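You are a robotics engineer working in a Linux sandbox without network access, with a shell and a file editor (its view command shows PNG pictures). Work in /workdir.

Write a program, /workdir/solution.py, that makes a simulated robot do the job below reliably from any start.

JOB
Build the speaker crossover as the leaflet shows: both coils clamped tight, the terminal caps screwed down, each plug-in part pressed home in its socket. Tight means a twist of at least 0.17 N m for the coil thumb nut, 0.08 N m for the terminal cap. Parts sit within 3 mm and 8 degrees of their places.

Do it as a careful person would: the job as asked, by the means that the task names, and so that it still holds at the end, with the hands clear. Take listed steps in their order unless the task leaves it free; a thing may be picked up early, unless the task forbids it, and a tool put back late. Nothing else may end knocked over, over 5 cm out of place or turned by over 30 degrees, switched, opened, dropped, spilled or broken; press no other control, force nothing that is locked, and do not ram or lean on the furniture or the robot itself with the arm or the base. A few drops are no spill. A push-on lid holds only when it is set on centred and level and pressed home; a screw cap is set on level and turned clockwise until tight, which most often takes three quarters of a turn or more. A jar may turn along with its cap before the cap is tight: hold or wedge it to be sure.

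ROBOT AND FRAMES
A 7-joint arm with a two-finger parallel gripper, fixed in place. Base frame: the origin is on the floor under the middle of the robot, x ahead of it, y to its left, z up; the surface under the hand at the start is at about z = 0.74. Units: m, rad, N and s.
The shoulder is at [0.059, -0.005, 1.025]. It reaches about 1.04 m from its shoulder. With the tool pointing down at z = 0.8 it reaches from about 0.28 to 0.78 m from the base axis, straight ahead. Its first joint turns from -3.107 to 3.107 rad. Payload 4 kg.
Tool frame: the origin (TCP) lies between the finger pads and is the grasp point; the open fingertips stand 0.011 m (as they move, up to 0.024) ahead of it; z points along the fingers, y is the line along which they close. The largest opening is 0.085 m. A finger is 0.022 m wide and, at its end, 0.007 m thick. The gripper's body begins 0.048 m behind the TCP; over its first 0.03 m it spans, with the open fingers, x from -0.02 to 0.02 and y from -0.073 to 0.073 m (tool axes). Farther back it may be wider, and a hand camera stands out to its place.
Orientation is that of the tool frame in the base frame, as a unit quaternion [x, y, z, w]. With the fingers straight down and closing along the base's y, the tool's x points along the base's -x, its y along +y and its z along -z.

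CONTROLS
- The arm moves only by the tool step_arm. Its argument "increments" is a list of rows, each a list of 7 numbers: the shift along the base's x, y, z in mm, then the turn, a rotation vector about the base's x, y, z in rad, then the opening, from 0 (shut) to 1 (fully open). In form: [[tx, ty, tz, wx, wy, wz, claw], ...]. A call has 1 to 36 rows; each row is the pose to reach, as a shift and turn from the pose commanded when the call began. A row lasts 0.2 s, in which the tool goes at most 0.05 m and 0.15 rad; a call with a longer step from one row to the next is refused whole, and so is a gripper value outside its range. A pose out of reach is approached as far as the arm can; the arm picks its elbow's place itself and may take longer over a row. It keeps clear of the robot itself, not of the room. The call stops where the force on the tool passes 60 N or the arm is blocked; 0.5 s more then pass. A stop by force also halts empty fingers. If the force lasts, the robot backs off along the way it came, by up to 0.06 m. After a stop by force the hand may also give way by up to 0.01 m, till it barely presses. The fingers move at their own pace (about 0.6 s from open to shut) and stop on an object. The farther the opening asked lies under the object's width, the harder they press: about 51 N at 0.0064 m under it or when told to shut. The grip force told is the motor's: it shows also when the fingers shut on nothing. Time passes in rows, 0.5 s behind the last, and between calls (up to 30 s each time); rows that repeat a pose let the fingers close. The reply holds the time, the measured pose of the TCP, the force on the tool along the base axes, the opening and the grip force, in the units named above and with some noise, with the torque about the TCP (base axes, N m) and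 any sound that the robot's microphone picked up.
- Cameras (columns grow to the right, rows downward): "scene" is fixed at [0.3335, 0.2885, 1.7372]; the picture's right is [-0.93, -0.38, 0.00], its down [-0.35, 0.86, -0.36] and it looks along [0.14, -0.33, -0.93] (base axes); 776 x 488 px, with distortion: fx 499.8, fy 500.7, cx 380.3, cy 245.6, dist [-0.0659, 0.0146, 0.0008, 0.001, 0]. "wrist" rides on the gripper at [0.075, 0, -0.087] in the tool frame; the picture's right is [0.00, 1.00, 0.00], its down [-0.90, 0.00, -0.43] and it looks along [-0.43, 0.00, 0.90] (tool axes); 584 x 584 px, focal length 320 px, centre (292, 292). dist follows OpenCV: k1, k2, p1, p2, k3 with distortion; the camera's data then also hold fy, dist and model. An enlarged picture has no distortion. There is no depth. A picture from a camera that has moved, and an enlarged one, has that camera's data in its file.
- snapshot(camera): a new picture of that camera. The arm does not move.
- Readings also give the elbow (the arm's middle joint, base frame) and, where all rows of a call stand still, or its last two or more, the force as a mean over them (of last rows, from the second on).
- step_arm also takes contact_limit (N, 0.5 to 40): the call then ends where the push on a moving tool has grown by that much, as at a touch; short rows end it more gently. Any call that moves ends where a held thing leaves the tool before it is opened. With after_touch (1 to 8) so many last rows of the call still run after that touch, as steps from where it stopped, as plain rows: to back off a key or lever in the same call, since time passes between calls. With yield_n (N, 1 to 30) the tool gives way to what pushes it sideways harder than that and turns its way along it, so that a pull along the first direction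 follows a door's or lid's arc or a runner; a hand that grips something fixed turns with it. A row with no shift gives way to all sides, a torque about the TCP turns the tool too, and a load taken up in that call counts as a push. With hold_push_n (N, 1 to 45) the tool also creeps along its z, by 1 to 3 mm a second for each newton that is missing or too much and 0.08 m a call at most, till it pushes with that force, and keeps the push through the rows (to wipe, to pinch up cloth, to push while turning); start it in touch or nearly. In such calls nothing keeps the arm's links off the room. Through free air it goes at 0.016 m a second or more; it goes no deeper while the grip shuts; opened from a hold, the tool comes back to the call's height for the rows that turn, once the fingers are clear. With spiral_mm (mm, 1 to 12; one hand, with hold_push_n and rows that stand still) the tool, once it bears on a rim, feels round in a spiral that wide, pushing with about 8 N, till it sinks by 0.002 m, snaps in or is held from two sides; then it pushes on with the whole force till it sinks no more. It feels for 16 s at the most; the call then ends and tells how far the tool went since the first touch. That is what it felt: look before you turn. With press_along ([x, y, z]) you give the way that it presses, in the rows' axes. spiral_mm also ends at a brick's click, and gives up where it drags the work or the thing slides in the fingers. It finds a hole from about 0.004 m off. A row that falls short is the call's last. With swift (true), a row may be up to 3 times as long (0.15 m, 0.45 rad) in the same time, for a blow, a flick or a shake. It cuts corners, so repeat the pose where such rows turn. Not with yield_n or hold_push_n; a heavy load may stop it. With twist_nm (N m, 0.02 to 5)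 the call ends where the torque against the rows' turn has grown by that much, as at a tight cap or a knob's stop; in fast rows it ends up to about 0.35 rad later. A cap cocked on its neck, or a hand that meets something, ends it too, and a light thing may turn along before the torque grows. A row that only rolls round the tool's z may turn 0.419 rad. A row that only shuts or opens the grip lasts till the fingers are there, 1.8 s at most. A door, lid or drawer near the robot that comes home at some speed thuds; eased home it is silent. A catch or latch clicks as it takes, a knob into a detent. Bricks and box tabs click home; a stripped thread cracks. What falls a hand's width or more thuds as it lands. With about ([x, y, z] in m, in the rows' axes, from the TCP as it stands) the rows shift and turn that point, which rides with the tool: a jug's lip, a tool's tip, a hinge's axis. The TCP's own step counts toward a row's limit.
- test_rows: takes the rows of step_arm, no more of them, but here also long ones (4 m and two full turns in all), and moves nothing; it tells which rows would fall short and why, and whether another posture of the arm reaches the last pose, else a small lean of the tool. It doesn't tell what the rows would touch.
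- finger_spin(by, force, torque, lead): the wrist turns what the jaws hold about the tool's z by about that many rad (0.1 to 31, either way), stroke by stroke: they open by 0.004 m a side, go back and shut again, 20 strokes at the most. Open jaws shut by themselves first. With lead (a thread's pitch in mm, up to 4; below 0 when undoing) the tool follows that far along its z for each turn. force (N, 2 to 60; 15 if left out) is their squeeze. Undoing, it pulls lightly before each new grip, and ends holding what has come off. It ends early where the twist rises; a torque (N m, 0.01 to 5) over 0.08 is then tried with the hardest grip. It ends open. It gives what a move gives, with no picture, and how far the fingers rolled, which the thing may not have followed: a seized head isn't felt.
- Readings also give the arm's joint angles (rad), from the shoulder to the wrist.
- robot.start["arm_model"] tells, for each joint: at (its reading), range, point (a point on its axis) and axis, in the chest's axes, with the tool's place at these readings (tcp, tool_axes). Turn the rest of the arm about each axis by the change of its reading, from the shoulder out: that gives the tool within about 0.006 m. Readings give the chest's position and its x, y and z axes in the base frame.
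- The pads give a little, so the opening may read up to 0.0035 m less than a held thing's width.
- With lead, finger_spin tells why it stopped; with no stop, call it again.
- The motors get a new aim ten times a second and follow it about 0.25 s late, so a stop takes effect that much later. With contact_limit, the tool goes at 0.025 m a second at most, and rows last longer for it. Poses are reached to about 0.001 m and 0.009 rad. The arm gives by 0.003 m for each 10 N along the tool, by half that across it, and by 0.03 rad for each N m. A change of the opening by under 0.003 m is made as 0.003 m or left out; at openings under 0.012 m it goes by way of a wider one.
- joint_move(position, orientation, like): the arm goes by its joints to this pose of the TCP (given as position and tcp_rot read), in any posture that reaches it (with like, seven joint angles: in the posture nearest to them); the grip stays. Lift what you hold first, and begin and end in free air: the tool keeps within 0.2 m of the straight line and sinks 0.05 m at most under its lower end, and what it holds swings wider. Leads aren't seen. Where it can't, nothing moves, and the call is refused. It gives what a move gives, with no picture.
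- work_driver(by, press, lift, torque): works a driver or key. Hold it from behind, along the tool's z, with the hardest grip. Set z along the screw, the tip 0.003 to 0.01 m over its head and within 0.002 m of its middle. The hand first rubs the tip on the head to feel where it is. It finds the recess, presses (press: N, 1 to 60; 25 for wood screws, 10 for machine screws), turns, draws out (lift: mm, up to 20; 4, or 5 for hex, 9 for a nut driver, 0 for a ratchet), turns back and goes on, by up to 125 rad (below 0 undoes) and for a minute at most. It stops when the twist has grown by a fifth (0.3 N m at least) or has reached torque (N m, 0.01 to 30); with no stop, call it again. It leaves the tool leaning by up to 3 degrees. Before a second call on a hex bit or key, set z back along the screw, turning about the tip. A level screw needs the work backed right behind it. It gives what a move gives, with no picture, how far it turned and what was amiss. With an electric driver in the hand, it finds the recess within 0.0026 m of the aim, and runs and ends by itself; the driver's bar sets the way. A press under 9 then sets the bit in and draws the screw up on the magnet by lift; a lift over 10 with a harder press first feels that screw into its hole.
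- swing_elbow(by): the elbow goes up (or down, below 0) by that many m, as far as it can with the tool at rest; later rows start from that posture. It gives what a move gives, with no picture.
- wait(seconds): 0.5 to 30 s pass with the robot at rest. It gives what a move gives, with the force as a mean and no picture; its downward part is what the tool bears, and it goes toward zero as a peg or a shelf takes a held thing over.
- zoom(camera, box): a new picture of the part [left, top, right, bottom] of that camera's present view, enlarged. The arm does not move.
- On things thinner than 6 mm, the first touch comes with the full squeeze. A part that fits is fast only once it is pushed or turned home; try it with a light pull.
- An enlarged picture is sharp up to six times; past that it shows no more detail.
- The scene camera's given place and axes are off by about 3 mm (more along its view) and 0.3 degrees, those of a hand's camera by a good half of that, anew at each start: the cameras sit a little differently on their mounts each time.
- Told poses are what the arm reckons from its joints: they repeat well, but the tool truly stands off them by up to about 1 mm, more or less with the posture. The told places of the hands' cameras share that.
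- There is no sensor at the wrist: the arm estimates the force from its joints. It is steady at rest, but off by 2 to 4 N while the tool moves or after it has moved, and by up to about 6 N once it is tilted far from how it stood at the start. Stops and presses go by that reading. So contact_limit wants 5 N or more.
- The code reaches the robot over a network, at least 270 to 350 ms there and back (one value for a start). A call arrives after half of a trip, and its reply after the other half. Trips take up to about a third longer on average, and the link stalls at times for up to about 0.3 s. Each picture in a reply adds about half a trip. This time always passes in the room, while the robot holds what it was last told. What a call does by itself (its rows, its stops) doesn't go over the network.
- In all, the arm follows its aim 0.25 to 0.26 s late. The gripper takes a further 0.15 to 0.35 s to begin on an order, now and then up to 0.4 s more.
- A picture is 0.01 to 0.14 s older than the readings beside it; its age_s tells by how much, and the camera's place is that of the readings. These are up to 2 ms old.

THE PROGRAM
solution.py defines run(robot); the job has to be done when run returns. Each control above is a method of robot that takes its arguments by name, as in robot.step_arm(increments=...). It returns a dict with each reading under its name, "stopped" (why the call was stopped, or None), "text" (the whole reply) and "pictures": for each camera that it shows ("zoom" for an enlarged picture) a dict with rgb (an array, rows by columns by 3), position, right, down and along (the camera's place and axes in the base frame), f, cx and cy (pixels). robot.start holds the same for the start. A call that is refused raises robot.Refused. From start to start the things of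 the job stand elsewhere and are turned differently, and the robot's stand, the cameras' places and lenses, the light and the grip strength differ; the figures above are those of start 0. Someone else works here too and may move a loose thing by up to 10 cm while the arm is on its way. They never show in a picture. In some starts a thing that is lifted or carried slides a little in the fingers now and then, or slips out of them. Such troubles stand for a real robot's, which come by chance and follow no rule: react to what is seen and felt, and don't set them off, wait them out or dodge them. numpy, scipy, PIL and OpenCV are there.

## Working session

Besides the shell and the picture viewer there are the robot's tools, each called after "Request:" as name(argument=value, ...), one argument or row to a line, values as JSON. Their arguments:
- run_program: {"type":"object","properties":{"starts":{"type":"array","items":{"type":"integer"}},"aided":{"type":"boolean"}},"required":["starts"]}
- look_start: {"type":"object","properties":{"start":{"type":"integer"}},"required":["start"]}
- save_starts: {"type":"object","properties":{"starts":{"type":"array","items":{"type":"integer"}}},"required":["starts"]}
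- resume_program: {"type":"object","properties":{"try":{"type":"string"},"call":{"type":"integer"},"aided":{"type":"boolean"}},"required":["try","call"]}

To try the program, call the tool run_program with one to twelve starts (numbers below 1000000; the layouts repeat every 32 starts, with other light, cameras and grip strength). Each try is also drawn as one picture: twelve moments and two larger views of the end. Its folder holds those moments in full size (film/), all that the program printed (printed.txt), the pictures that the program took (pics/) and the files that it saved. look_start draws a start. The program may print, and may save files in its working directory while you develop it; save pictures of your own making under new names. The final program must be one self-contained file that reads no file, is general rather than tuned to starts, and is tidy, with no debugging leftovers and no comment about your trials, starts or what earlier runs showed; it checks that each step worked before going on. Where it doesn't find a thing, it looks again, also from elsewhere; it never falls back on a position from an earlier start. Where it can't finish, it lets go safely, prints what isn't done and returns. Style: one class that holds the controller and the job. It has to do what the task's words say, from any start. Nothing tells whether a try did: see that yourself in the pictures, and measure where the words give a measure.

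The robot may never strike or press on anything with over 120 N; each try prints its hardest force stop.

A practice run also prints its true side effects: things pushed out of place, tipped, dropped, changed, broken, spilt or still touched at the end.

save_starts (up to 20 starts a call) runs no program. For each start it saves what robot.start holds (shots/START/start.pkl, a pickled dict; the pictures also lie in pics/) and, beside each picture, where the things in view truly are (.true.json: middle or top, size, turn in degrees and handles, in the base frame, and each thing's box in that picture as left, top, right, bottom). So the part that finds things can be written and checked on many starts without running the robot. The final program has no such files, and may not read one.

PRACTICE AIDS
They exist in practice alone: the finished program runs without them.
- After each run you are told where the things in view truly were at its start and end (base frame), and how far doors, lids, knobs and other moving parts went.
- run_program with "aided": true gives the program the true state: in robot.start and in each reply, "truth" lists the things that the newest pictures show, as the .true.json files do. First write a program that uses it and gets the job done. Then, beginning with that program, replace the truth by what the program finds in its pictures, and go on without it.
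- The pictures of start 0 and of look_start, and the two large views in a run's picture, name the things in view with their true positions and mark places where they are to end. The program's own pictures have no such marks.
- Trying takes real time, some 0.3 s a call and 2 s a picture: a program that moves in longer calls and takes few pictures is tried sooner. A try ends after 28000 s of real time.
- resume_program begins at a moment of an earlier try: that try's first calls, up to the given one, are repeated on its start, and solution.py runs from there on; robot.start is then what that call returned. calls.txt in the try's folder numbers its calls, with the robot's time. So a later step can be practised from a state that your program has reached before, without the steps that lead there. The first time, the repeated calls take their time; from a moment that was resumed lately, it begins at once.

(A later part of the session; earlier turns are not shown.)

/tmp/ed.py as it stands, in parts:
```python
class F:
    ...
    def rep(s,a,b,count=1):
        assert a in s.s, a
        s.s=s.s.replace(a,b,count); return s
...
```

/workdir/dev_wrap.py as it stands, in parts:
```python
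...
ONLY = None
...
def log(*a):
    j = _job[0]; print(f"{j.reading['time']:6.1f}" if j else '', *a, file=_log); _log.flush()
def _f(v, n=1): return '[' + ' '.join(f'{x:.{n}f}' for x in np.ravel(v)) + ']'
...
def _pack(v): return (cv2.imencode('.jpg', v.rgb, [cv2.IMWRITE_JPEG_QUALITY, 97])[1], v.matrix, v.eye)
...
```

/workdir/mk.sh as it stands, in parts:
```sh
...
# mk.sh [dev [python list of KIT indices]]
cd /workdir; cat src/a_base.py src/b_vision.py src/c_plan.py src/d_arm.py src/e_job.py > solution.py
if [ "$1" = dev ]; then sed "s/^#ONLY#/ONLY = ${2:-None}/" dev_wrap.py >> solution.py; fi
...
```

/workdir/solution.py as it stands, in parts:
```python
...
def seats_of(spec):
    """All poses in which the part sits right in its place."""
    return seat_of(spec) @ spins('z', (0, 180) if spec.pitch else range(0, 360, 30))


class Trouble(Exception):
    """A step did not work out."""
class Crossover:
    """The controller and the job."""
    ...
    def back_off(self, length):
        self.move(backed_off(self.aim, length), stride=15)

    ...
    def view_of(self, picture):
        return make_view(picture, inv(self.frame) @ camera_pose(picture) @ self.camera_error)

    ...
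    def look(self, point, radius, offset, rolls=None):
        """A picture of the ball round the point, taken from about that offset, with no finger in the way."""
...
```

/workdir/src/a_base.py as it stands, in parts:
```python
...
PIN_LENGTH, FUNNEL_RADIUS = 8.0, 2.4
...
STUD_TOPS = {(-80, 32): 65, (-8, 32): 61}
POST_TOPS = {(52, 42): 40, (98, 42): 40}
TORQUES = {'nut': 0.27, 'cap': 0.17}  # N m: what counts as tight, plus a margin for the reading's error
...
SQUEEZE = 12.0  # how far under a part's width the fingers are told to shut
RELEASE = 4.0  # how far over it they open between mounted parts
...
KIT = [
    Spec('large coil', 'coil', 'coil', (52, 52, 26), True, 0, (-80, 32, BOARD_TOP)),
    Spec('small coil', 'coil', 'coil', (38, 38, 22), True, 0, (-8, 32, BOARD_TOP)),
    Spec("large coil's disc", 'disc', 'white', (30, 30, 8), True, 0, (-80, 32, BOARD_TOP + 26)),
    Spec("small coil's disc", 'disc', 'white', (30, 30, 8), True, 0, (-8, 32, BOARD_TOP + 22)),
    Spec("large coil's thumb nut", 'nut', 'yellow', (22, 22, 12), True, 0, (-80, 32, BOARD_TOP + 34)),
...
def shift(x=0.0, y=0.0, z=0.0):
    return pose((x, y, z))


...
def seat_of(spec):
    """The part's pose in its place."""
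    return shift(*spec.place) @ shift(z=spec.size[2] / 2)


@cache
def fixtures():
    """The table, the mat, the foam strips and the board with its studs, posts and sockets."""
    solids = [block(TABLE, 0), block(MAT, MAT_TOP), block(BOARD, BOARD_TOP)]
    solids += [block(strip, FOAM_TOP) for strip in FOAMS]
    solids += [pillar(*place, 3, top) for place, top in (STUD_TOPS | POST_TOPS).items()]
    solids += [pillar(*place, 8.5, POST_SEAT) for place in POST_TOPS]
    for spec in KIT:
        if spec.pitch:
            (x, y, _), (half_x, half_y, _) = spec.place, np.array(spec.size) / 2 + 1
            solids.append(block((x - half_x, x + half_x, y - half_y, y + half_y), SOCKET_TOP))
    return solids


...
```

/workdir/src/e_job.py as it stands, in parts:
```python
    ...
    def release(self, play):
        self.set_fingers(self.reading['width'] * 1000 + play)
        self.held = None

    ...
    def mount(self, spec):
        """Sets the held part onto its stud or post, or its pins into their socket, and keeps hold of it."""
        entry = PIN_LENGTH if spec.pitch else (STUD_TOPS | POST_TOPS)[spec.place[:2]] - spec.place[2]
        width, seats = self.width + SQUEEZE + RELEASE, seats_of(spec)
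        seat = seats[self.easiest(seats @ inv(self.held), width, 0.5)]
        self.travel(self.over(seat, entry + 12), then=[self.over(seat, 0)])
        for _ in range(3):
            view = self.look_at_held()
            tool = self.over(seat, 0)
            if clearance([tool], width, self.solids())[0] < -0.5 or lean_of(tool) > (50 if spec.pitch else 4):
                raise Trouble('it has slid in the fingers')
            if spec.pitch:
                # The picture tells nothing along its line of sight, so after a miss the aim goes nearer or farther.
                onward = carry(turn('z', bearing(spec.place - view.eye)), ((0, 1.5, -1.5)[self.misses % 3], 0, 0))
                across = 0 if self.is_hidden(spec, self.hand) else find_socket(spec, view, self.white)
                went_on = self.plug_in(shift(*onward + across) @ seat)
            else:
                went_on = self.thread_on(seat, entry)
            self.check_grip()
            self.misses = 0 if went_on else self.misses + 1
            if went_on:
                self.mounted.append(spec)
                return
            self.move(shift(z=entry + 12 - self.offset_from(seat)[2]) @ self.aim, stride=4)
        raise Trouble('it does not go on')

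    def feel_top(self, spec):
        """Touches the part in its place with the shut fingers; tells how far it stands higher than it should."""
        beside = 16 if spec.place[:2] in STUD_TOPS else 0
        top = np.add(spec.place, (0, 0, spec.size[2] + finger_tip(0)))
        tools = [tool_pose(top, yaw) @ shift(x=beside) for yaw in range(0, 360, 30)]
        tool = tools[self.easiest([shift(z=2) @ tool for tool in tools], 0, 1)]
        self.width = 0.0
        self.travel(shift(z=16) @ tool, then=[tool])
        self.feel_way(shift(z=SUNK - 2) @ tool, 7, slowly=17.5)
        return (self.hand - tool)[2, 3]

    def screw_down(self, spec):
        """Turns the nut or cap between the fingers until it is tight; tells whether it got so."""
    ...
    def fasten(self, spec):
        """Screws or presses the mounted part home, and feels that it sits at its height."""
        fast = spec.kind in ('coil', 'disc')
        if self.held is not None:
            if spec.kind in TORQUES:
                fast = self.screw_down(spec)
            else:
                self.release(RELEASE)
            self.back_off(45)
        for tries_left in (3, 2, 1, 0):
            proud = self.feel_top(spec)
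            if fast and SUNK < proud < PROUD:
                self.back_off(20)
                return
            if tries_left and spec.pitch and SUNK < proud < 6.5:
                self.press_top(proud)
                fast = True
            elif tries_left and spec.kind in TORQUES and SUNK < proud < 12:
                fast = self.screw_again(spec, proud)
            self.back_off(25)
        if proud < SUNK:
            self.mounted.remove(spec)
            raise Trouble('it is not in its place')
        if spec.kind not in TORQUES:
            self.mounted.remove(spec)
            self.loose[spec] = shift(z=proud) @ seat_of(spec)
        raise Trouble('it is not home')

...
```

```bash
cd /workdir && cat src/c_plan.py src/d_arm.py
```

```text
# ---------------------------------------------------------------- room for the hand

MOST_LEAN = 61  # degrees from straight down

# Rough bounds of the cloth to the left of the mat, and of the leads and the amplifier to its right.
SURROUNDINGS = [block((-900, -420, -300, 400), 45), block((420, 900, -300, 400), 10), block((395, 900, 235, 700), 150)]


def finger_tip(width):
    """How far the fingertips stand ahead of the TCP at this opening."""
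    return np.sqrt(57.1 ** 2 - (width / 2 - 4.9) ** 2) - 32.5


@cache
def hand_points(width):
    """Balls (x, y, z, radius) in the tool frame that outline the hand; the bulky pieces have a margin."""
    tip, pad = finger_tip(width), width / 2
    half = [(x, pad + y, tip, 0) for x in (-11, -5.5, 0, 5.5, 11) for y in (0, 7)]
    half += [(x, pad + y, tip - z, 0) for x in (-11, 11) for y in (0, 7) for z in (6, 13, 22, 36)]
    half += [(x, pad + 13, tip - z, 0) for x in (-7.5, 0, 7.5) for z in (6, 14, 24)]
    half += [(x, pad + y, tip - z, 2) for x in (-10, 10) for y, z in ((17, 36), (27, 42), (35, 48))]
    half += [ball for x in (-15, 15) for ball in np.linspace((x, pad + 8, tip - 42, 4), (x, 13, -76, 4), 6)[:3]]
    knuckle = (58 + min(width, 50) / 7, -72 - width / 6)
    half += [(x, y, z, 5) for x in (-9, 9) for y, z in np.linspace((pad + 25, tip - 48), knuckle, 6)]
    half += [(x, y, -48, 2) for x in (-20, 20) for y in (0, 25, 50, min(pad + 40, 73))]
    half += [(side * x, y, z, 2) for side in (-1, 1) for x, y, z in ((19, 45, -64), (28, 36, -79), (30, 18, -79))]
    half += [(-53, y, z, 2) for y in (5, 14) for z in (-82, -95, -109, -122)]
    half += [(-36, 14, -82, 2), (87, 13, -83, 3), (101, 13, -108, 3), (65, 13, -92, 3),
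             (85, 48, -145, 4), (85, 48, -170, 4), (85, 0, -158, 8), (35, 48, -158, 8)]
    axis = [(0, 0, -z, radius) for z, radius in ((115, 42), (150, 50), (200, 52), (255, 55), (310, 62))]
    return np.array(half + [(x, -y, z, radius) for x, y, z, radius in half] + axis, float)


def clearance(tools, width, solids):
    """For each tool pose, the least gap between the hand and the solids, up to 30."""
    tools, balls = np.asarray(tools), hand_points(width)
    points = np.einsum('nij,pj->npi', tools[:, :3, :3], balls[:, :3]) + tools[:, None, :3, 3]
    middles = points.mean(0)
    margins = np.linalg.norm(points - middles, axis=2).max(0) + balls[:, 3] + 30
    gaps = np.full(len(tools), 30.0)
    for solid in solids:
        near = distance(solid, middles) < margins
        if near.any():
            gaps = np.minimum(gaps, (distance(solid, points[:, near]) - balls[near, 3]).min(1))
    return gaps


def tightness(tools, widths, solids, least):
    """For each tool pose, a cost for having little room at these openings; endless under the least gap."""
    gaps = np.min([clearance(tools, width, solids) for width in widths], 0)
    return np.where(gaps < least, np.inf, 0.5 * ramp(-gaps, -3.5, -1) + 3 * np.maximum(1 - gaps, 0))


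def arm_strain(tool, shoulder):
    """How awkward a pose is for the arm with its elbow up: 0 is easy, over 1 is out of reach."""
    upper_arm, forearm, hand = 420.8, 314.3, 309.5
    span = tool[:3, 3] - hand * tool[:3, 2] - shoulder
    length = np.linalg.norm(span)
    stretch = max((length - 660) / 58, (300 - length) / 50, 0)
    if stretch > 1:
        return stretch
    ahead = span / length
    up = np.array([0, 0, 1]) - ahead * ahead[2]
    along = (upper_arm ** 2 - forearm ** 2 + length ** 2) / (2 * length)
    elbow = ahead * along + up / np.linalg.norm(up) * np.sqrt(upper_arm ** 2 - along ** 2)
    bend = np.degrees(np.arccos(np.clip((span - elbow) @ tool[:3, 2] / forearm, -1, 1)))
    return max(stretch, (bend - 98) / 15)


def between(start, goal, stride, extra_turn=0):
    """Poses in small steps up to the goal; the yaw goes the short way round, plus the extra turn."""
    (lean, yaw), (last_lean, last_yaw) = lean_and_yaw(start), lean_and_yaw(goal)
    swing, way = wrap(last_yaw - yaw) + extra_turn, goal[:3, 3] - start[:3, 3]
    angle = np.hypot(np.radians(swing), np.linalg.norm(last_lean - lean))
    angle += 0.3 * min(abs(np.radians(swing)), np.linalg.norm(last_lean - lean))
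    count = int(max(np.linalg.norm(way) / stride, angle / 0.14)) + 1
    return [tool_pose(start[:3, 3] + way * share, yaw + swing * share, lean + (last_lean - lean) * share)
            for share in np.arange(1, count + 1) / count]


def backed_off(tool, length):
    """The tool drawn back upwards, in the plane between its pads."""
    way = np.array([0, 0, 1]) - tool[:3, 1] * tool[2, 1]
    return shift(*way * length / np.linalg.norm(way)) @ tool


# ---------------------------------------------------------------- ways to hold a part

# tools: poses of the tool in the part's frame, all turned alike; costs: how slight or lopsided each hold is.
Holds = namedtuple('Holds', 'tools costs width pitch')
# direct: whether the part can be mounted from this grip. Other grips serve to set it down in a better way.
Grip = namedtuple('Grip', 'tool opening width direct')


def slightness(bite):
    """The cost of a grip that reaches so far past the part's edge: on a slight one the fingertips ride off."""
    return 6 * ramp(-bite, -4.5, -2)


@lru_cache(2)
def holds_of(spec):
    """The grips on two opposite sides of a part, rated by how much of those sides the pads cover."""
    length, thickness, height = spec.size
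    sides = [((90, 270), length, thickness), ((0, 180), thickness, length)]
    if spec.round:
        sides = [(range(0, 360, 15), length, 0)]
    tips = np.mgrid[-14:15:2, 0:1, -8:17].reshape(3, -1).T + (0, 0, 0.5)
    rim, found = 2.5 if spec.round else 1.5, []
    for yaws, width, breadth in sides:
        face = np.mgrid[-0.47:0.47:17j, 0:1, -0.47:0.47:17j].reshape(3, -1).T * (breadth, 0, height)
        for pitch in range(-180, 180, 5):
            turned = turn('y', pitch) @ DOWN
            points = face @ turned[:3, :3]
            covered = (np.abs(points[:, 0] - tips[:, :1]) < 11 - rim) & (points[:, 2] < tips[:, 2:] - rim)
            extent = covered.mean(1) * height if spec.round else np.sqrt(covered.mean(1) * height * breadth)
            middles = covered @ points / np.maximum(covered.sum(1, keepdims=True), 1)
            costs = ramp(-extent, -11, -3) + np.linalg.norm(middles, axis=1) / 30 + np.abs(middles - tips)[:, 0] / 20
            costs += slightness(tips[:, 2] - np.where(covered, points[:, 2] - 0.4, np.inf).min(1))
            usable = (extent > 3.4) & (tips[:, 2] - (hull(spec)[0] @ turned[:3, 2]).min() < 34)
            tools = np.repeat(turned[None], usable.sum(), 0)
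            tools[:, :3, 3] = carry(turned, tips[usable] - (0, 0, finger_tip(width)))
            found += [Holds(turn('z', yaw) @ tools, costs[usable], width, pitch) for yaw in yaws]
    return found


def pinches_of(spec, part):
    """Rough grips from all sides, by whatever faces, corners or pins stand out: (tool pose, width, cost)."""
    points = carry(part, np.vstack(hull(spec)))
    lowest = max(points[:, 2].min(), ground(*part[:2, 3]))
    for yaw, pitch, aside in product(range(0, 360, 10), (0, 15, -15, 30, -30), (0, 3, -3, 6, -6)):
        tips = shift(*part[:2, 3], lowest + 1.5 + 11 * abs(np.sin(np.radians(pitch))))
        tips = tips @ turn('z', yaw) @ shift(x=aside) @ turn('y', pitch) @ DOWN
        x, y, z = carry(inv(tips), points).T
        x, y, z = (values[(np.abs(x) < 11.5) & (z < 0)] for values in (x, y, z))
        if len(y) > 5:
            low, high = y.min(), y.max()
            ends = y < low + 1.2, y > high - 1.2
            first, second = (x[end].mean() for end in ends)
            cost = abs(first - second) / 6 + abs(first + second) / 30 + abs(pitch) / 40
            cost += slightness(min(1 - z[end].min() for end in ends))
            yield tips @ shift(y=(low + high) / 2, z=-finger_tip(high - low)), round(high - low), cost


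@cache
def rests_of(spec):
    """The ways a part can be set down: which of its directions then points down, and a cost for what is left to do."""
    angles = np.radians(np.arange(0, 360, 5 if spec.round else 180))
    around = [np.array([np.sin(angle), np.cos(angle), 0]) for angle in angles]
    up = np.array([0, 0, 1.0])
    if spec.pitch:
        return [(down, 0.8 * down[0] ** 2) for down in around] + [(up, 6)]
    return [(-up, 0), (up, 0 if spec.kind == 'disc' else 12)] + [(down, 6) for down in around]


def best_rest(spec, tool):
    """For a tool pose in the part's frame: the cost of the best way to set the part down, and its direction down."""
    downs, costs = map(np.array, zip(*rests_of(spec)))
    leans = np.arccos(np.clip(downs @ tool[:3, 2], -1, 1))
    costs = costs + leans ** 2 + 2 * np.abs(downs @ tool[:3, 1]) + 100 * (leans > np.radians(MOST_LEAN))
    return costs.min(), downs[costs.argmin()]


def resting(spec, down):
    """The part's pose on the mat's level with this direction down, over the origin."""
    rotation, _ = Rotation.align_vectors([(0, 0, -1)], [down])
    depth = np.hypot(*down[:2]) * spec.size[1] / 2 + abs(down[2]) * spec.size[2] / 2
    return pose((0, 0, MAT_TOP + depth), rotation.as_rotvec())


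def seats_of(spec):
    """All poses in which the part sits right in its place."""
    return seat_of(spec) @ spins('z', (0, 180) if spec.pitch else range(0, 360, 30))


class Trouble(Exception):
    """A step did not work out."""


class Crossover:
    """The controller and the job."""

    def __init__(self, robot):
        self.robot = robot
        self.reading = robot.start
        self.width = 85.0
        self.lag = np.eye(4)  # the commanded pose in the frame of the measured one
        self.frame = np.eye(4)
        self.camera = inv(self.hand) @ camera_pose(robot.start['pictures']['wrist'])
        self.camera_error = np.eye(4)
        self.leaflet = Solid(shift(0, 160, 0) @ turn('x', -15) @ shift(0, 50, 135), (280, 50, 135), 0)
        self.white = None
        self.loose = {}  # the poses of the parts that lie about, by spec
        self.mounted = []
        self.carried = None  # the spec of the part last taken up
        self.held = None  # its pose in the tool frame, while it is held
        self.surveys = 0
        self.attempt = 0  # at the present part
        self.misses = 0  # at its place
        self.snapped = False  # whether it was heard to snap home
        self.doubted = []  # (spec, point) where a closer look showed no such part
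        self.barred = []  # tool poses that did not work out

    # ------------------------------------------------------------ moving

    @property
    def hand(self):
        """The measured pose of the tool."""
        rotvec = Rotation.from_quat(self.reading['tcp_rot']).as_rotvec()
        return inv(self.frame) @ pose(np.array(self.reading['position']) * 1000, rotvec)

    @property
    def aim(self):
        """The commanded pose of the tool, from which rows count."""
        return self.hand @ self.lag

    @property
    def shoulder(self):
        return carry(inv(self.frame), (60, 0, 1025))

    def solids(self, without=None):
        """All that the hand has to keep clear of, but for one part and the rough bounds in which it has come to lie."""
        bounds = [solid for solid in SURROUNDINGS
                  if without not in self.loose or distance(solid, self.loose[without][:3, 3]) > 20]
        loose = [(spec, part) for spec, part in self.loose.items() if spec != without]
        return (fixtures() + bounds + [self.leaflet] + [body_of(spec, part, 1.5) for spec, part in loose]
                + [pins_of(spec, part) for spec, part in loose if spec.pitch]
                + [body_of(spec, seat_of(spec)) for spec in self.mounted if spec != without])

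    def rows(self, path):
        """The rows that lead through the poses of the path."""
        axes, start, rows, last = self.frame[:3, :3], self.aim, [], np.zeros(3)
        for tool in path:
            rotvec = rotvec_of(tool @ inv(start))
            other_way = rotvec * (1 - 2 * np.pi / max(np.linalg.norm(rotvec), 1e-9))
            last = min(rotvec, other_way, key=lambda option: np.linalg.norm(option - last))
            rows.append([*map(float, axes @ (tool - start)[:3, 3]), *map(float, axes @ last), self.width / 85])
        return rows

    def command(self, control, **arguments):
        """Uses a control that leaves the arm at rest where it ends."""
        self.reading, self.lag = control(**arguments), np.eye(4)
        self.snapped |= 'snap' in str(self.reading.get('heard'))
        return self.reading['stopped']

    def follow(self, path, **options):
        """Runs a path of small steps; tells why it ended early, if it did."""
        while path:
            rows = self.rows(path[:36])
            count = next((index for index, row in enumerate(rows) if np.linalg.norm(row[3:6]) > 3), len(rows))
            if self.command(self.robot.step_arm, increments=rows[:count], **options):
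                return self.reading['stopped']
            lag, path = inv(self.hand) @ path[count - 1], path[count:]
            if np.linalg.norm(lag[:3, 3]) > 15 or np.linalg.norm(rotvec_of(lag)) > 0.1:
                return 'out of reach'
            self.lag = lag
        return None

    def glide(self, path):
        """Runs a path through free air and lets the arm settle, so that its reading tells the commanded pose."""
        stopped = self.follow(path + path[-1:] * 3)
        gap = max(np.linalg.norm(self.lag[:3, 3]), 150 * np.linalg.norm(rotvec_of(self.lag)))
        kept = 0.5 / max(gap, 1)
        self.lag = pose(kept * self.lag[:3, 3], kept * rotvec_of(self.lag))
        return stopped

    def move(self, goal, stride=40):
        return self.glide(between(self.aim, goal, stride))

    def in_reach(self, path):
        picks = np.unique(np.linspace(0, len(path) - 1, 36).round().astype(int))
        rows = self.rows(path)
        try:
            return 'would fall short' not in self.robot.test_rows(increments=[rows[index] for index in picks])
        except self.robot.Refused:
            return False

    def wrist_roll(self, tool):
        """The last joint's angle in this pose, roughly, in degrees; its stops lie near 180 either way."""
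        return wrap(lean_and_yaw(tool)[1] - bearing(tool[:3, 3] - 309.5 * tool[:3, 2] - self.shoulder) - 180)

    def routes(self, goal, level):
        """Paths to the goal by way of a safe level, the likeliest first."""
        start = self.aim
        joints = np.degrees(self.reading['joint angles'])
        roll = joints[6] - joints[4] * np.cos(np.radians(joints[5]))
        roll += wrap(self.wrist_roll(start) - roll)
        rolled = roll + wrap(lean_and_yaw(goal)[1] - lean_and_yaw(start)[1])
        rolled += wrap(self.wrist_roll(goal) - rolled)
        extra_turns = sorted((0, -360, 360), key=lambda extra: abs(rolled + extra) + 0.07 * abs(extra))[:2]
        first, last = (placed(tool, (*tool[:2, 3], max(tool[2, 3], level))) for tool in (start, goal))
        middle = np.array([*(self.shoulder[:2] + (0, 480)), level + 40])
        # A lean to one side decides which way round the wrist swings where it is stretched out.
        for (early, late), extra in product(((0, 0), (0.4, 0), (-0.4, 0), (0, 0.4), (0, -0.4)), extra_turns):
            up, over = (placed(pose(rotvec=(0, sway / 2, 0)) @ tool, tool[:3, 3])
                        for tool, sway in ((first, early), (last, late)))
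            if early == late:
                yield between(start, up, 40) + between(up, over, 45, extra) + between(over, goal, 30)
            before, after = (tool_pose(middle, lean_and_yaw(tool)[1], (0, sway, 0))
                             for tool, sway in ((start, early), (goal, late)))
            yield (between(start, up, 40) + between(up, before, 45) + between(before, after, 45, extra)
                   + between(after, over, 45) + between(over, goal, 30))

    def travel(self, goal, then=()):
        """Goes to a pose in free air, on a route from whose end the poses `then` are in reach too."""
        onward = [step for before, after in zip([goal, *then], then) for step in between(before, after, 40)]
        level = 105 if self.held is None else 130 if self.carried.pitch else 118
        for fresh_posture in (False, True):
            if fresh_posture:
                self.unwind(goal)
            for path in self.routes(goal, level):
                gaps = clearance([self.hand] + path, self.width, [self.leaflet])
                if gaps.min() > min(gaps[0], gaps[-1], 12) - 2 and self.in_reach(path + onward):
                    if stopped := self.glide(path):
                        raise Trouble(stopped)
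                    return
        self.barred.append(goal)
        raise Trouble('no route for the arm')

    def unwind(self, goal):
        """Takes the plain posture, high over the table, with the wrist rolled for this goal."""
        self.move(shift(z=max(170 - self.hand[2, 3], 0)) @ self.aim)
        for roll, height in product((np.clip(self.wrist_roll(goal), -140, 140), 0), (220, 340)):
            tool = self.frame @ tool_pose((*(self.shoulder[:2] + (0, 450)), height), roll + 270)
            like = [np.radians(bearing(self.frame[:3, 1])), 0.3, 0, 1.6, 0, 1.25, np.radians(roll)]
            with suppress(self.robot.Refused):
                self.command(self.robot.joint_move, position=(tool[:3, 3] / 1000).tolist(), like=[*map(float, like)],
                             orientation=Rotation.from_matrix(tool[:3, :3]).as_quat().tolist())
                return

    def effort(self, tool):
        """A cost for choosing between poses: awkwardness, lean, the turn that it takes to get there, past failures."""
        strain, roll = arm_strain(tool, self.shoulder), self.wrist_roll(tool)
        if strain > 0.9:
            return np.inf
        failures = sum(np.linalg.norm((tool - other)[:3, 3]) < 60 and np.linalg.norm((tool - other)[:3, :3]) < 0.45
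                       for other in self.barred)
        return (strain + np.radians(lean_of(tool)) + abs(roll - self.wrist_roll(self.hand)) / 200
                + 0.5 * ramp(abs(roll), 150, 180) + 2 * failures)

    def easiest(self, tools, width, room, without=None, costs=0):
        """The index of the easiest of these poses among those that leave the hand so much room."""
        costs = np.array([self.effort(tool) for tool in tools]) + costs
        order = np.argsort(costs)[:np.isfinite(costs).sum()]
        for first in range(0, len(order), 40):
            some = order[first:first + 40]
            roomy = clearance(np.array(tools)[some], width, self.solids(without)) > room
            if roomy.any():
                return some[roomy.argmax()]
        raise Trouble('no room for the hand')

    def set_fingers(self, width):
        self.width = float(np.clip(width, 0, 85))
        self.follow([self.aim])

    def feel_way(self, goal, force, slowly=0):
        """Goes towards the goal until something is touched, the last stretch of this length very slowly."""
        start = self.aim
        length = np.linalg.norm((goal - start)[:3, 3])
        way = (goal - start)[:3, 3] / max(length, 1e-9)
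        near = shift(*-way * min(slowly, length)) @ goal
        stopped = self.follow(between(start, near, 4) + between(near, goal, 1), contact_limit=force)
        if stopped:
            self.lag = inv(self.hand) @ placed(goal, start[:3, 3] + way * ((self.hand - start)[:3, 3] @ way))
        return stopped

    def press(self, lowest):
        """Aims ever lower, which the arm's give turns into a growing push, until a part snaps home, the push is
        at its limit or the hand is down at the lowest level. Then eases off, and tells how hard it pushed."""
        for _ in range(10):
            low = shift(z=-3) @ self.aim
            stopped = self.command(self.robot.step_arm, increments=self.rows(between(self.aim, low, 0.8)))
            push = self.reading['wrist_force'][2]
            if not stopped:
                self.lag = inv(self.hand) @ low
            if stopped or self.snapped or push > MOST_PUSH or self.hand[2, 3] < lowest:
                break
        self.move(placed(self.aim, self.hand[:3, 3] - (0, 0, 0.5)), stride=3)
        return push

    def back_off(self, length):
        self.move(backed_off(self.aim, length), stride=15)

    # ------------------------------------------------------------ looking

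    def view_of(self, picture):
        return make_view(picture, inv(self.frame) @ camera_pose(picture) @ self.camera_error)

    def crop(self, tool, point, radius):
        """The square of the hand camera's picture that holds a ball round the point, or None if it is behind."""
        lens = self.robot.start['pictures']['wrist']
        x, y, depth = carry(inv(tool @ self.camera), point)
        if depth < 30:
            return None
        column, row = lens['cx'] + lens['f'] * x / depth, lens['cy'] + lens['f'] * y / depth
        half = max(lens['f'] * radius * np.linalg.norm((x, y, depth)) / depth ** 2, 48)
        return np.array([column - half, row - half, column + half, row + half])

    def is_hidden(self, spec, tool):
        """Whether other things keep the hand camera in this pose from seeing the part's place."""
        sight = np.linspace(spec.place, carry(tool, self.camera[:3, 3]), 30)[3:]
        return any(distance(body_of(other, seat_of(other)), sight).min() < 1 for other in self.mounted)

    def take_picture(self, point, radius):
        box = np.clip(self.crop(self.hand, point, radius), 0, 584).round().astype(int)
        return self.robot.zoom(camera='wrist', box=box.tolist())['pictures']['zoom']

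    def look(self, point, radius, offset, rolls=None):
        """A picture of the ball round the point, taken from about that offset, with no finger in the way."""
        point = np.asarray(point, float)
        outward = np.append((point - self.shoulder)[:2], 0)
        outward /= np.linalg.norm(outward)
        yaws = [bearing(outward) + 180 + roll for roll in rolls or range(-165, 166, 30)]
        yaws += [] if rolls else [lean_and_yaw(self.hand)[1]]
        tools, costs = [], []
        for back in (0, -40, 40, 80, 120, 170, 220):
            for lean in np.radians([0, 12, 24, 36, -12]):
                for yaw in yaws:
                    tool = tool_pose((0, 0, 0), yaw, lean * np.cross(outward, (0, 0, 1)))
                    tool[:3, 3] = point + offset - back * outward - carry(tool, self.camera[:3, 3])
                    box = self.crop(tool, point, radius)
                    if box is not None:
                        tools.append(tool)
                        costs.append(abs(back) / 50 + max(-box[:2].min(), box[2] - 584, box[3] - 345, 0) / 15)
        self.width = 85.0
        self.travel(tools[self.easiest(tools, self.width, 12, costs=costs)])
        return self.take_picture(point, radius)

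    def locate_board(self):
        """Finds the job frame with both cameras, moving the arm aside if it hides too much."""
        pictures, home = list(self.robot.start['pictures'].values()), self.hand
        for angle in (40, -40, 0, None):
            score, frame = find_mat([make_view(picture, camera_pose(picture)) for picture in pictures])
            if score > (0.2 if angle is None else 0.4):
                self.frame = frame
                return
            if angle is not None:
                self.move(turn('z', angle - bearing(home[:3, 3])) @ home)
                pictures += [self.robot.snapshot(camera=name)['pictures'][name] for name in ('scene', 'wrist')]
        raise Trouble('the board was not found')

    def calibrate(self, known):
        """Fits the board's pose and the hand camera's true mount to the free sockets' bores, seen from several sides.
        Once they are known, one look tells whether the board has been shifted."""
        rough, mount, seen = self.frame, self.camera_error, []
        bores = np.vstack([bores_of(spec) for spec in KIT if spec.pitch and spec not in self.mounted])
        spread = (5, 5, 0.05, 1, *[0.01] * 6) if known else (30, 30, 0.1, 5, 2, 2, 2, 1.2, 1.2, 1.2)

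        def residuals(values, discount=0.8):
            """The shift that all bores of a picture share counts less, as it varies with the arm's posture."""
            self.frame = rough @ pose(values[:3], (0, 0, values[3] / 100))
            self.camera_error = mount @ pose(values[4:7], values[7:] / 300)
            errors = [values / spread * 0.4]
            for picture, points, pixels in seen:
                view = self.view_of(picture)
                scale = np.linalg.norm(points - view.eye, axis=1, keepdims=True) / picture['f']
                misfits = (project(view, points) - pixels) * scale
                errors.append((misfits - discount * misfits.mean(0)).ravel())
            return np.concatenate(errors)

        values = np.zeros(10)
        sign = -1 if self.wrist_roll(self.hand) > 0 else 1
        for count, roll in enumerate((-150, -60, 30, 120, 150, -20, -110, 75)):
            middle = bores.mean(0) + (np.ptp(bores[:, 0]) * 0.3 * (-1) ** count * (count > 0), 0, 0)
            height = 230 if count == 0 else 160
            picture = self.look(middle, 0.47 * height, (0, 0, height), None if known and not count else [sign * roll])
            points, pixels = find_bores(self.view_of(picture), bores, 12 if known or seen else 30)
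            if len(points):
                seen.append((picture, points, pixels))
                if known and len(seen) == 1 and np.median(np.hypot(*residuals(values, 0)[10:].reshape(-1, 2).T)) < 0.9:
                    return
                values = least_squares(residuals, values, loss='soft_l1', f_scale=0.3).x
                if np.median(np.abs(residuals(values)[10:])) < 0.4 and len(seen) >= 4:
                    return
        self.frame = rough
        if not known:
            raise Trouble('the sockets were not found')
```

```bash
cd /workdir && cat dev_wrap.py; cat /tmp/ed.py; cat runs/041_start148/pics/000_wrist.json; cat runs/041_start148/printed.txt
```

```text
# ================= DEV ONLY
import pickle, time as _time
ONLY = None
#ONLY#
_log = open('log.txt', 'w'); _data = []; _job = [None]
def log(*a):
    j = _job[0]; print(f"{j.reading['time']:6.1f}" if j else '', *a, file=_log); _log.flush()
def _f(v, n=1): return '[' + ' '.join(f'{x:.{n}f}' for x in np.ravel(v)) + ']'
def _T(T): return f'{_f(T[:3,3])} z{_f(T[:3,2],2)} x{_f(T[:3,0],2)}'
def _pack(v): return (cv2.imencode('.jpg', v.rgb, [cv2.IMWRITE_JPEG_QUALITY, 97])[1], v.matrix, v.eye)
def _truth(j, r, spec, near):
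    best = min(((np.linalg.norm(carry(inv(j.frame), np.array(t['centre']) * 1000) - near), i, t) for i, t in enumerate(r.get('truth', [])) if 'size' in t and max(t['size']) < .06), default=None)
    return None if best is None else dict(best[2], P=carry(inv(j.frame), np.array(best[2]['centre']) * 1000))
class _Proxy:
    def __init__(s, robot): s.r = robot; s.start = robot.start; s.Refused = robot.Refused; s.n = 0; s.last = {}
    def __getattr__(s, name):
        def call(**k):
            s.n += 1
            try: r = getattr(s.r, name)(**k)
            except s.Refused as e:
                log('   REFUSED', name, str(e)[:200]); raise
            j = _job[0]
            if name in ('zoom', 'snapshot'): s.last = r
            elif name == 'test_rows':
                if 'would fall short' in r: log('   short', r['text'][:160].replace('\n', ' '))
            else:
                j.reading = r; o = {a: b for a, b in k.items() if a not in ('increments', 'position', 'orientation', 'like')}
                if o or r['stopped'] or r.get('heard', 'snap') != 'snap' or name != 'step_arm' or len(k.get('increments', [])) == 1 and r['gripper_force'] > 1:
                    extra = {a: b for a, b in r.items() if not a.startswith(('joints allow', 'stopped in')) and a not in ('time', 'position', 'tcp_rot', 'wrist_force', 'wrist_torque', 'width', 'gripper_force', 'joint angles', 'elbow', 'chest position', 'chest axes', 'stopped', 'text', 'pictures', 'truth', 'mean force', 'stops so far')}
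                    log(f'   #{s.n}', name[:6], *o.values(), _f(j.hand[:3, 3]), 'F' + _f(r['wrist_force'], 0), f"w{r['width']*1000:.1f} g{r['gripper_force']:.0f}", (r['stopped'] or '').replace('the force on the tool changed by as much as was asked', 'TOUCH').replace('stopped in ', '').split('; the commanded')[0][:130], extra or '')
            return r
        return call
def _wrap(name, after=None):
    f = getattr(Crossover, name)
    def g(self, *a, **k):
        log(f'#{self.robot.n}', name, a[0].name if a and isinstance(a[0], Spec) else '') if after is None else None
        r = f(self, *a, **k)
        if after: after(self, r, *a)
        return r
    setattr(Crossover, name, g)
for _n in ('survey', 'install', 'mount', 'set_down', 'free_hand', 'unwind'): _wrap(_n)
_wrap('choose_grip', lambda j, r, spec, part, detour: log('  grip', _T(r[0]), f'lean{lean_of(r[0]):.0f} open{r[1]-r[2]} direct={r[3]} strain{arm_strain(r[0], j.shoulder):.1f}'))
_wrap('feel_top', lambda j, r, spec: log(f'  proud {r:.2f}'))
for _n in ('plug_in', 'thread_on'): _wrap(_n, lambda j, r, seat, *x: log('  IN', r, _f(j.offset_from(seat)), f'lean{lean_of(j.hand):.0f} head{bearing(j.hand[:3,2]):.0f}'))
_wrap('set_pins', lambda j, r, *x: log(f"  pins {r:.1f}:{j.reading['wrist_force'][2]:.0f}"))
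_fc = find_cross
def find_cross(*a):
    r = _fc(*a); log('  cross', r); return r
_press = Crossover.press
def _pr(self, *a):
    cmd, tr = self.command, []
    def c(*b, **k):
        r = cmd(*b, **k); tr.append(f"{self.hand[2,3]-a[0]:.1f}:{self.reading['wrist_force'][2]:.0f}"); return r
    self.command = c; r = _press(self, *a); del self.command; log('  press', *tr[:-1], 'SNAP' * bool(self.snapped)); return r
Crossover.press = _pr
_cal = Crossover.calibrate
def _calib(self, known):
    f, n = self.frame, self.robot.n; _cal(self, known); d = inv(f) @ self.frame
    if self.robot.n - n > 8 or np.abs(d - np.eye(4)).max() > 1e-6: log('  calibrated', self.robot.n - n, _f(d[:3, 3]), f'{bearing(d[:3,0]):.2f}')
Crossover.calibrate = _calib
_fl, _fh, _fp = fit_loose, fit_held, find_parts
_insurvey = [0]
def find_parts(views, wanted, white, area, trust):
    _insurvey[0] = 1; r = _fp(views, wanted, white, area, trust); _insurvey[0] = 0
    log('  found', ' '.join(str(KIT.index(s)) + _f(p[:2, 3], 0) for s, p in r.items()), 'missing', [s.name for s in wanted if s not in r])
    _data.append(dict(kind='survey', views=[_pack(v) for v in views], white=white, parts={s.name: p for s, p in r.items()}, n=_job[0].robot.n))
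    return r
def fit_loose(spec, middle, views, white):
    T = _fl(spec, middle, views, white)
    if not _insurvey[0] and spec in _job[0].loose and np.linalg.norm(_job[0].loose[spec][:3, 3] - middle) < 1e-6:
        j = _job[0]; c = carry(T, (0, 0, -4 * bool(spec.pitch))); t = _truth(j, j.robot.last, spec, c)
        log('  seen', _T(T), spec.name[:9], _f(judge(spec, T, views, white, 2), 2), 'flat' if laid_flat(spec, T) is not None else '', f"err{_f(c - t['P'])} tilt{t['tilt']}" if t else '')
        _data.append(dict(kind='loose', spec=spec.name, views=[_pack(v) for v in views], white=white, T=T, middle=middle, truth=t, n=j.robot.n))
    return T
def fit_held(spec, expected, hand, view, white):
    T = _fh(spec, expected, hand, view, white); j = _job[0]; c = carry(T, (0, 0, -4 * bool(spec.pitch))); t = _truth(j, j.robot.last, spec, c)
    log('  held F' + _f(j.reading['wrist_force'], 0), 'd', _f((T - expected)[:3, 3]), 'rot', _f(np.degrees(rotvec_of(T @ inv(expected)))), f"err{_f(c - t['P'])} tilt{t['tilt']}/{np.degrees(np.arccos(min(1,T[2,2]))):.0f}" if t else '')
    _data.append(dict(kind='held', spec=spec.name, views=[_pack(view)], white=white, T=T, expected=expected, hand=hand, truth=t, n=j.robot.n))
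    return T
_fs = find_socket
def find_socket(spec, view, white):
    r = _fs(spec, view, white); log('  socket', _f(r)); return r
_print = print
class _GiveUp(Exception): pass
def print(*a, **k):
    if 'file' in k: return _print(*a, **k)
    log('!!', *a)
    if a[0] is not None and ': ' in str(a[0]) and not str(a[0]).startswith('Not done'):
        if _job[0].attempt >= MOST: raise _GiveUp
    else: _print(*a, **k)
MOST = 3 if ONLY else 7
def run(robot):
    job = _job[0] = Crossover(_Proxy(robot))
    inst = job.install
    def install(spec):
        try: return inst(spec) if ONLY is None or KIT.index(spec) in ONLY else True
        except _GiveUp:
            _print('gave up', spec.name); log('GAVE UP', spec.name)
            with suppress(Trouble): job.free_hand()
            job.held = None
            return spec.kind in ('plug', 'cap', 'nut')
    job.install = install
    try: job.build()
    finally:
        pickle.dump(dict(data=_data, frame=job.frame, err=job.camera_error), open('data.pkl', 'wb'))
class F:
    def __init__(s,n): s.n='/workdir/'+n; s.s=open(s.n).read()
    def rep(s,a,b,count=1):
        assert a in s.s, a
        s.s=s.s.replace(a,b,count); return s
    def between(s,a,b,new):
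        i=s.s.index(a); j=s.s.index(b,i); s.s=s.s[:i]+new+s.s[j:]; return s
    def __enter__(s): return s
    def __exit__(s,t,*a):
        if t is None: open(s.n,'w').write(s.s)
{"position": [0.361, 0.2089, 1.15], "right": [0.0007, 1.0, 0.0017], "down": [0.9025, -0.0014, 0.4307], "along": [0.4307, 0.0012, -0.9025], "f": 319.6, "cx": 292.0, "cy": 292.0, "age_s": 0.043}small coil: stopped in row 8: the held thing left the tool; the commanded pose is now the measured one
relay: stopped in row 17: the held thing left the tool; the commanded pose is now the measured one
fuse: stopped in row 4: the held thing left the tool; the commanded pose is now the measured one
The crossover is built.
```

View /workdir/runs/041_start144/film.png

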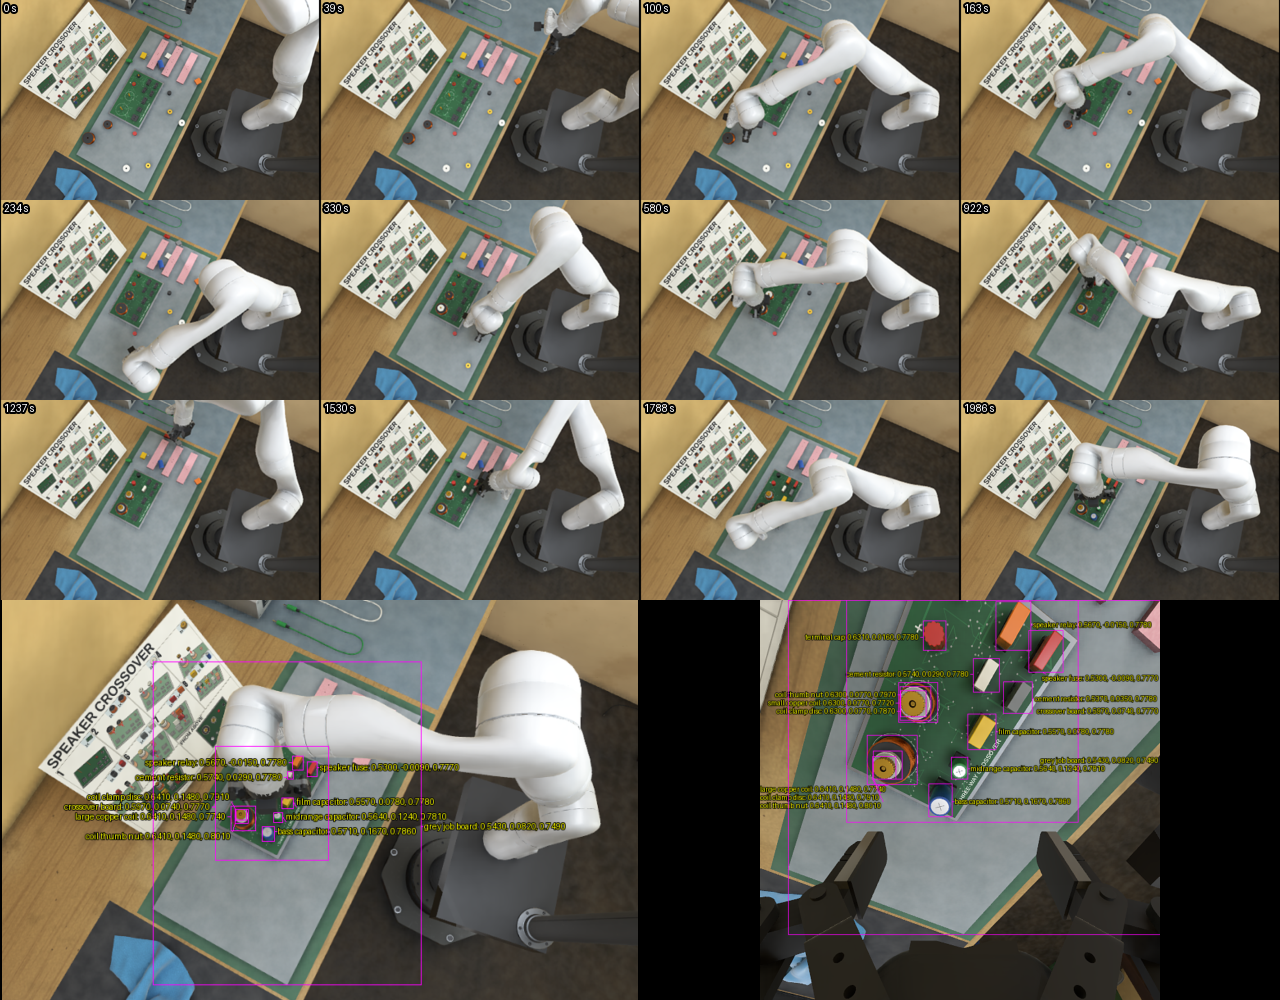

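```bash
cd /workdir && cp -r src /tmp/src_041 && cat > /tmp/e1.py <<'EOF'
import sys; sys.path.insert(0,'/tmp')
from ed import F
with F('src/e_job.py') as f:
    f.rep('''        entry = PIN_LENGTH if spec.pitch else (STUD_TOPS | POST_TOPS)[spec.place[:2]] - spec.place[2]
        width, seats = self.width + SQUEEZE + RELEASE, seats_of(spec)
''','''        width, seats, entry = self.width + SQUEEZE + RELEASE, seats_of(spec), entry_of(spec)
''')
    f.rep('''    def feel_top(self, spec):
''','''    def is_seen_in_place(self, spec):
        """Looks from two sides whether the part stands on its stud, post or socket, home or not."""
        radius = 0.6 * max(spec.size) + 18
        views = [self.view_of(self.look(seat_of(spec)[:3, 3], radius, (0, side, 165))) for side in (30, -50)]
        heights = [0] if spec.kind in ('coil', 'disc') else np.arange(0, entry_of(spec), 2)
        return max(judge(spec, shift(z=height) @ seat_of(spec), views, self.white, 2).mean()
                   for height in heights) > 0.22

    def feel_top(self, spec):
''')
    f.rep('''        if self.held is not None:
            if spec.kind in TORQUES:
                fast = self.screw_down(spec)
            else:
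                self.release(RELEASE)
            self.back_off(45)
''','''        if self.held is not None:
            if spec.kind in TORQUES:
                fast = self.screw_down(spec)
            else:
                self.release(RELEASE)
            self.back_off(45)
        elif not self.is_seen_in_place(spec):
            self.mounted.remove(spec)
            raise Trouble('it is not in its place')
''')
with F('src/a_base.py') as f:
    f.rep('''@cache
def fixtures():''','''def entry_of(spec):
    """How high over its seat the part first meets its stud, post or socket."""
    return PIN_LENGTH if spec.pitch else (STUD_TOPS | POST_TOPS)[spec.place[:2]] - spec.place[2]


@cache
def fixtures():''')
with F('dev_wrap.py') as f:
    f.rep('''_print = print
''','''_print = print
COLLECT = False
_seen = Crossover.is_seen_in_place
_judge = judge
def _sp(self, spec, tag='real'):
    global judge
    rec = []
    def judge(spec, part, views, white, slack=0):
        r = _judge(spec, part, views, white, slack); rec.append((r, views)); return r
    try: r = _seen(self, spec)
    finally: judge = _judge
    log('  PLACE', tag, KIT.index(spec), r, *[_f(a, 2) for a, _ in rec])
    _data.append(dict(kind='place', tag=tag, spec=spec.name, views=[_pack(v) for v in rec[0][1]], white=self.white, n=self.robot.n))
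    return r
Crossover.is_seen_in_place = _sp
''')
    f.rep('''        try: return inst(spec) if ONLY is None or KIT.index(spec) in ONLY else True
''','''        try:
            collect = COLLECT and abs(robot.start['pictures']['wrist']['position'][1] - 0.2089) > 2e-4
            if collect and job.white is not None: _sp(job, spec, 'empty')
            r = inst(spec) if ONLY is None or KIT.index(spec) in ONLY else True
            if collect and r: _sp(job, spec, 'full')
            return r
''')
EOF
python3 /tmp/e1.py && ./mk.sh dev && sed -i 's/^COLLECT = False/COLLECT = True/' solution.py
```

```text
1817 solution.py
```

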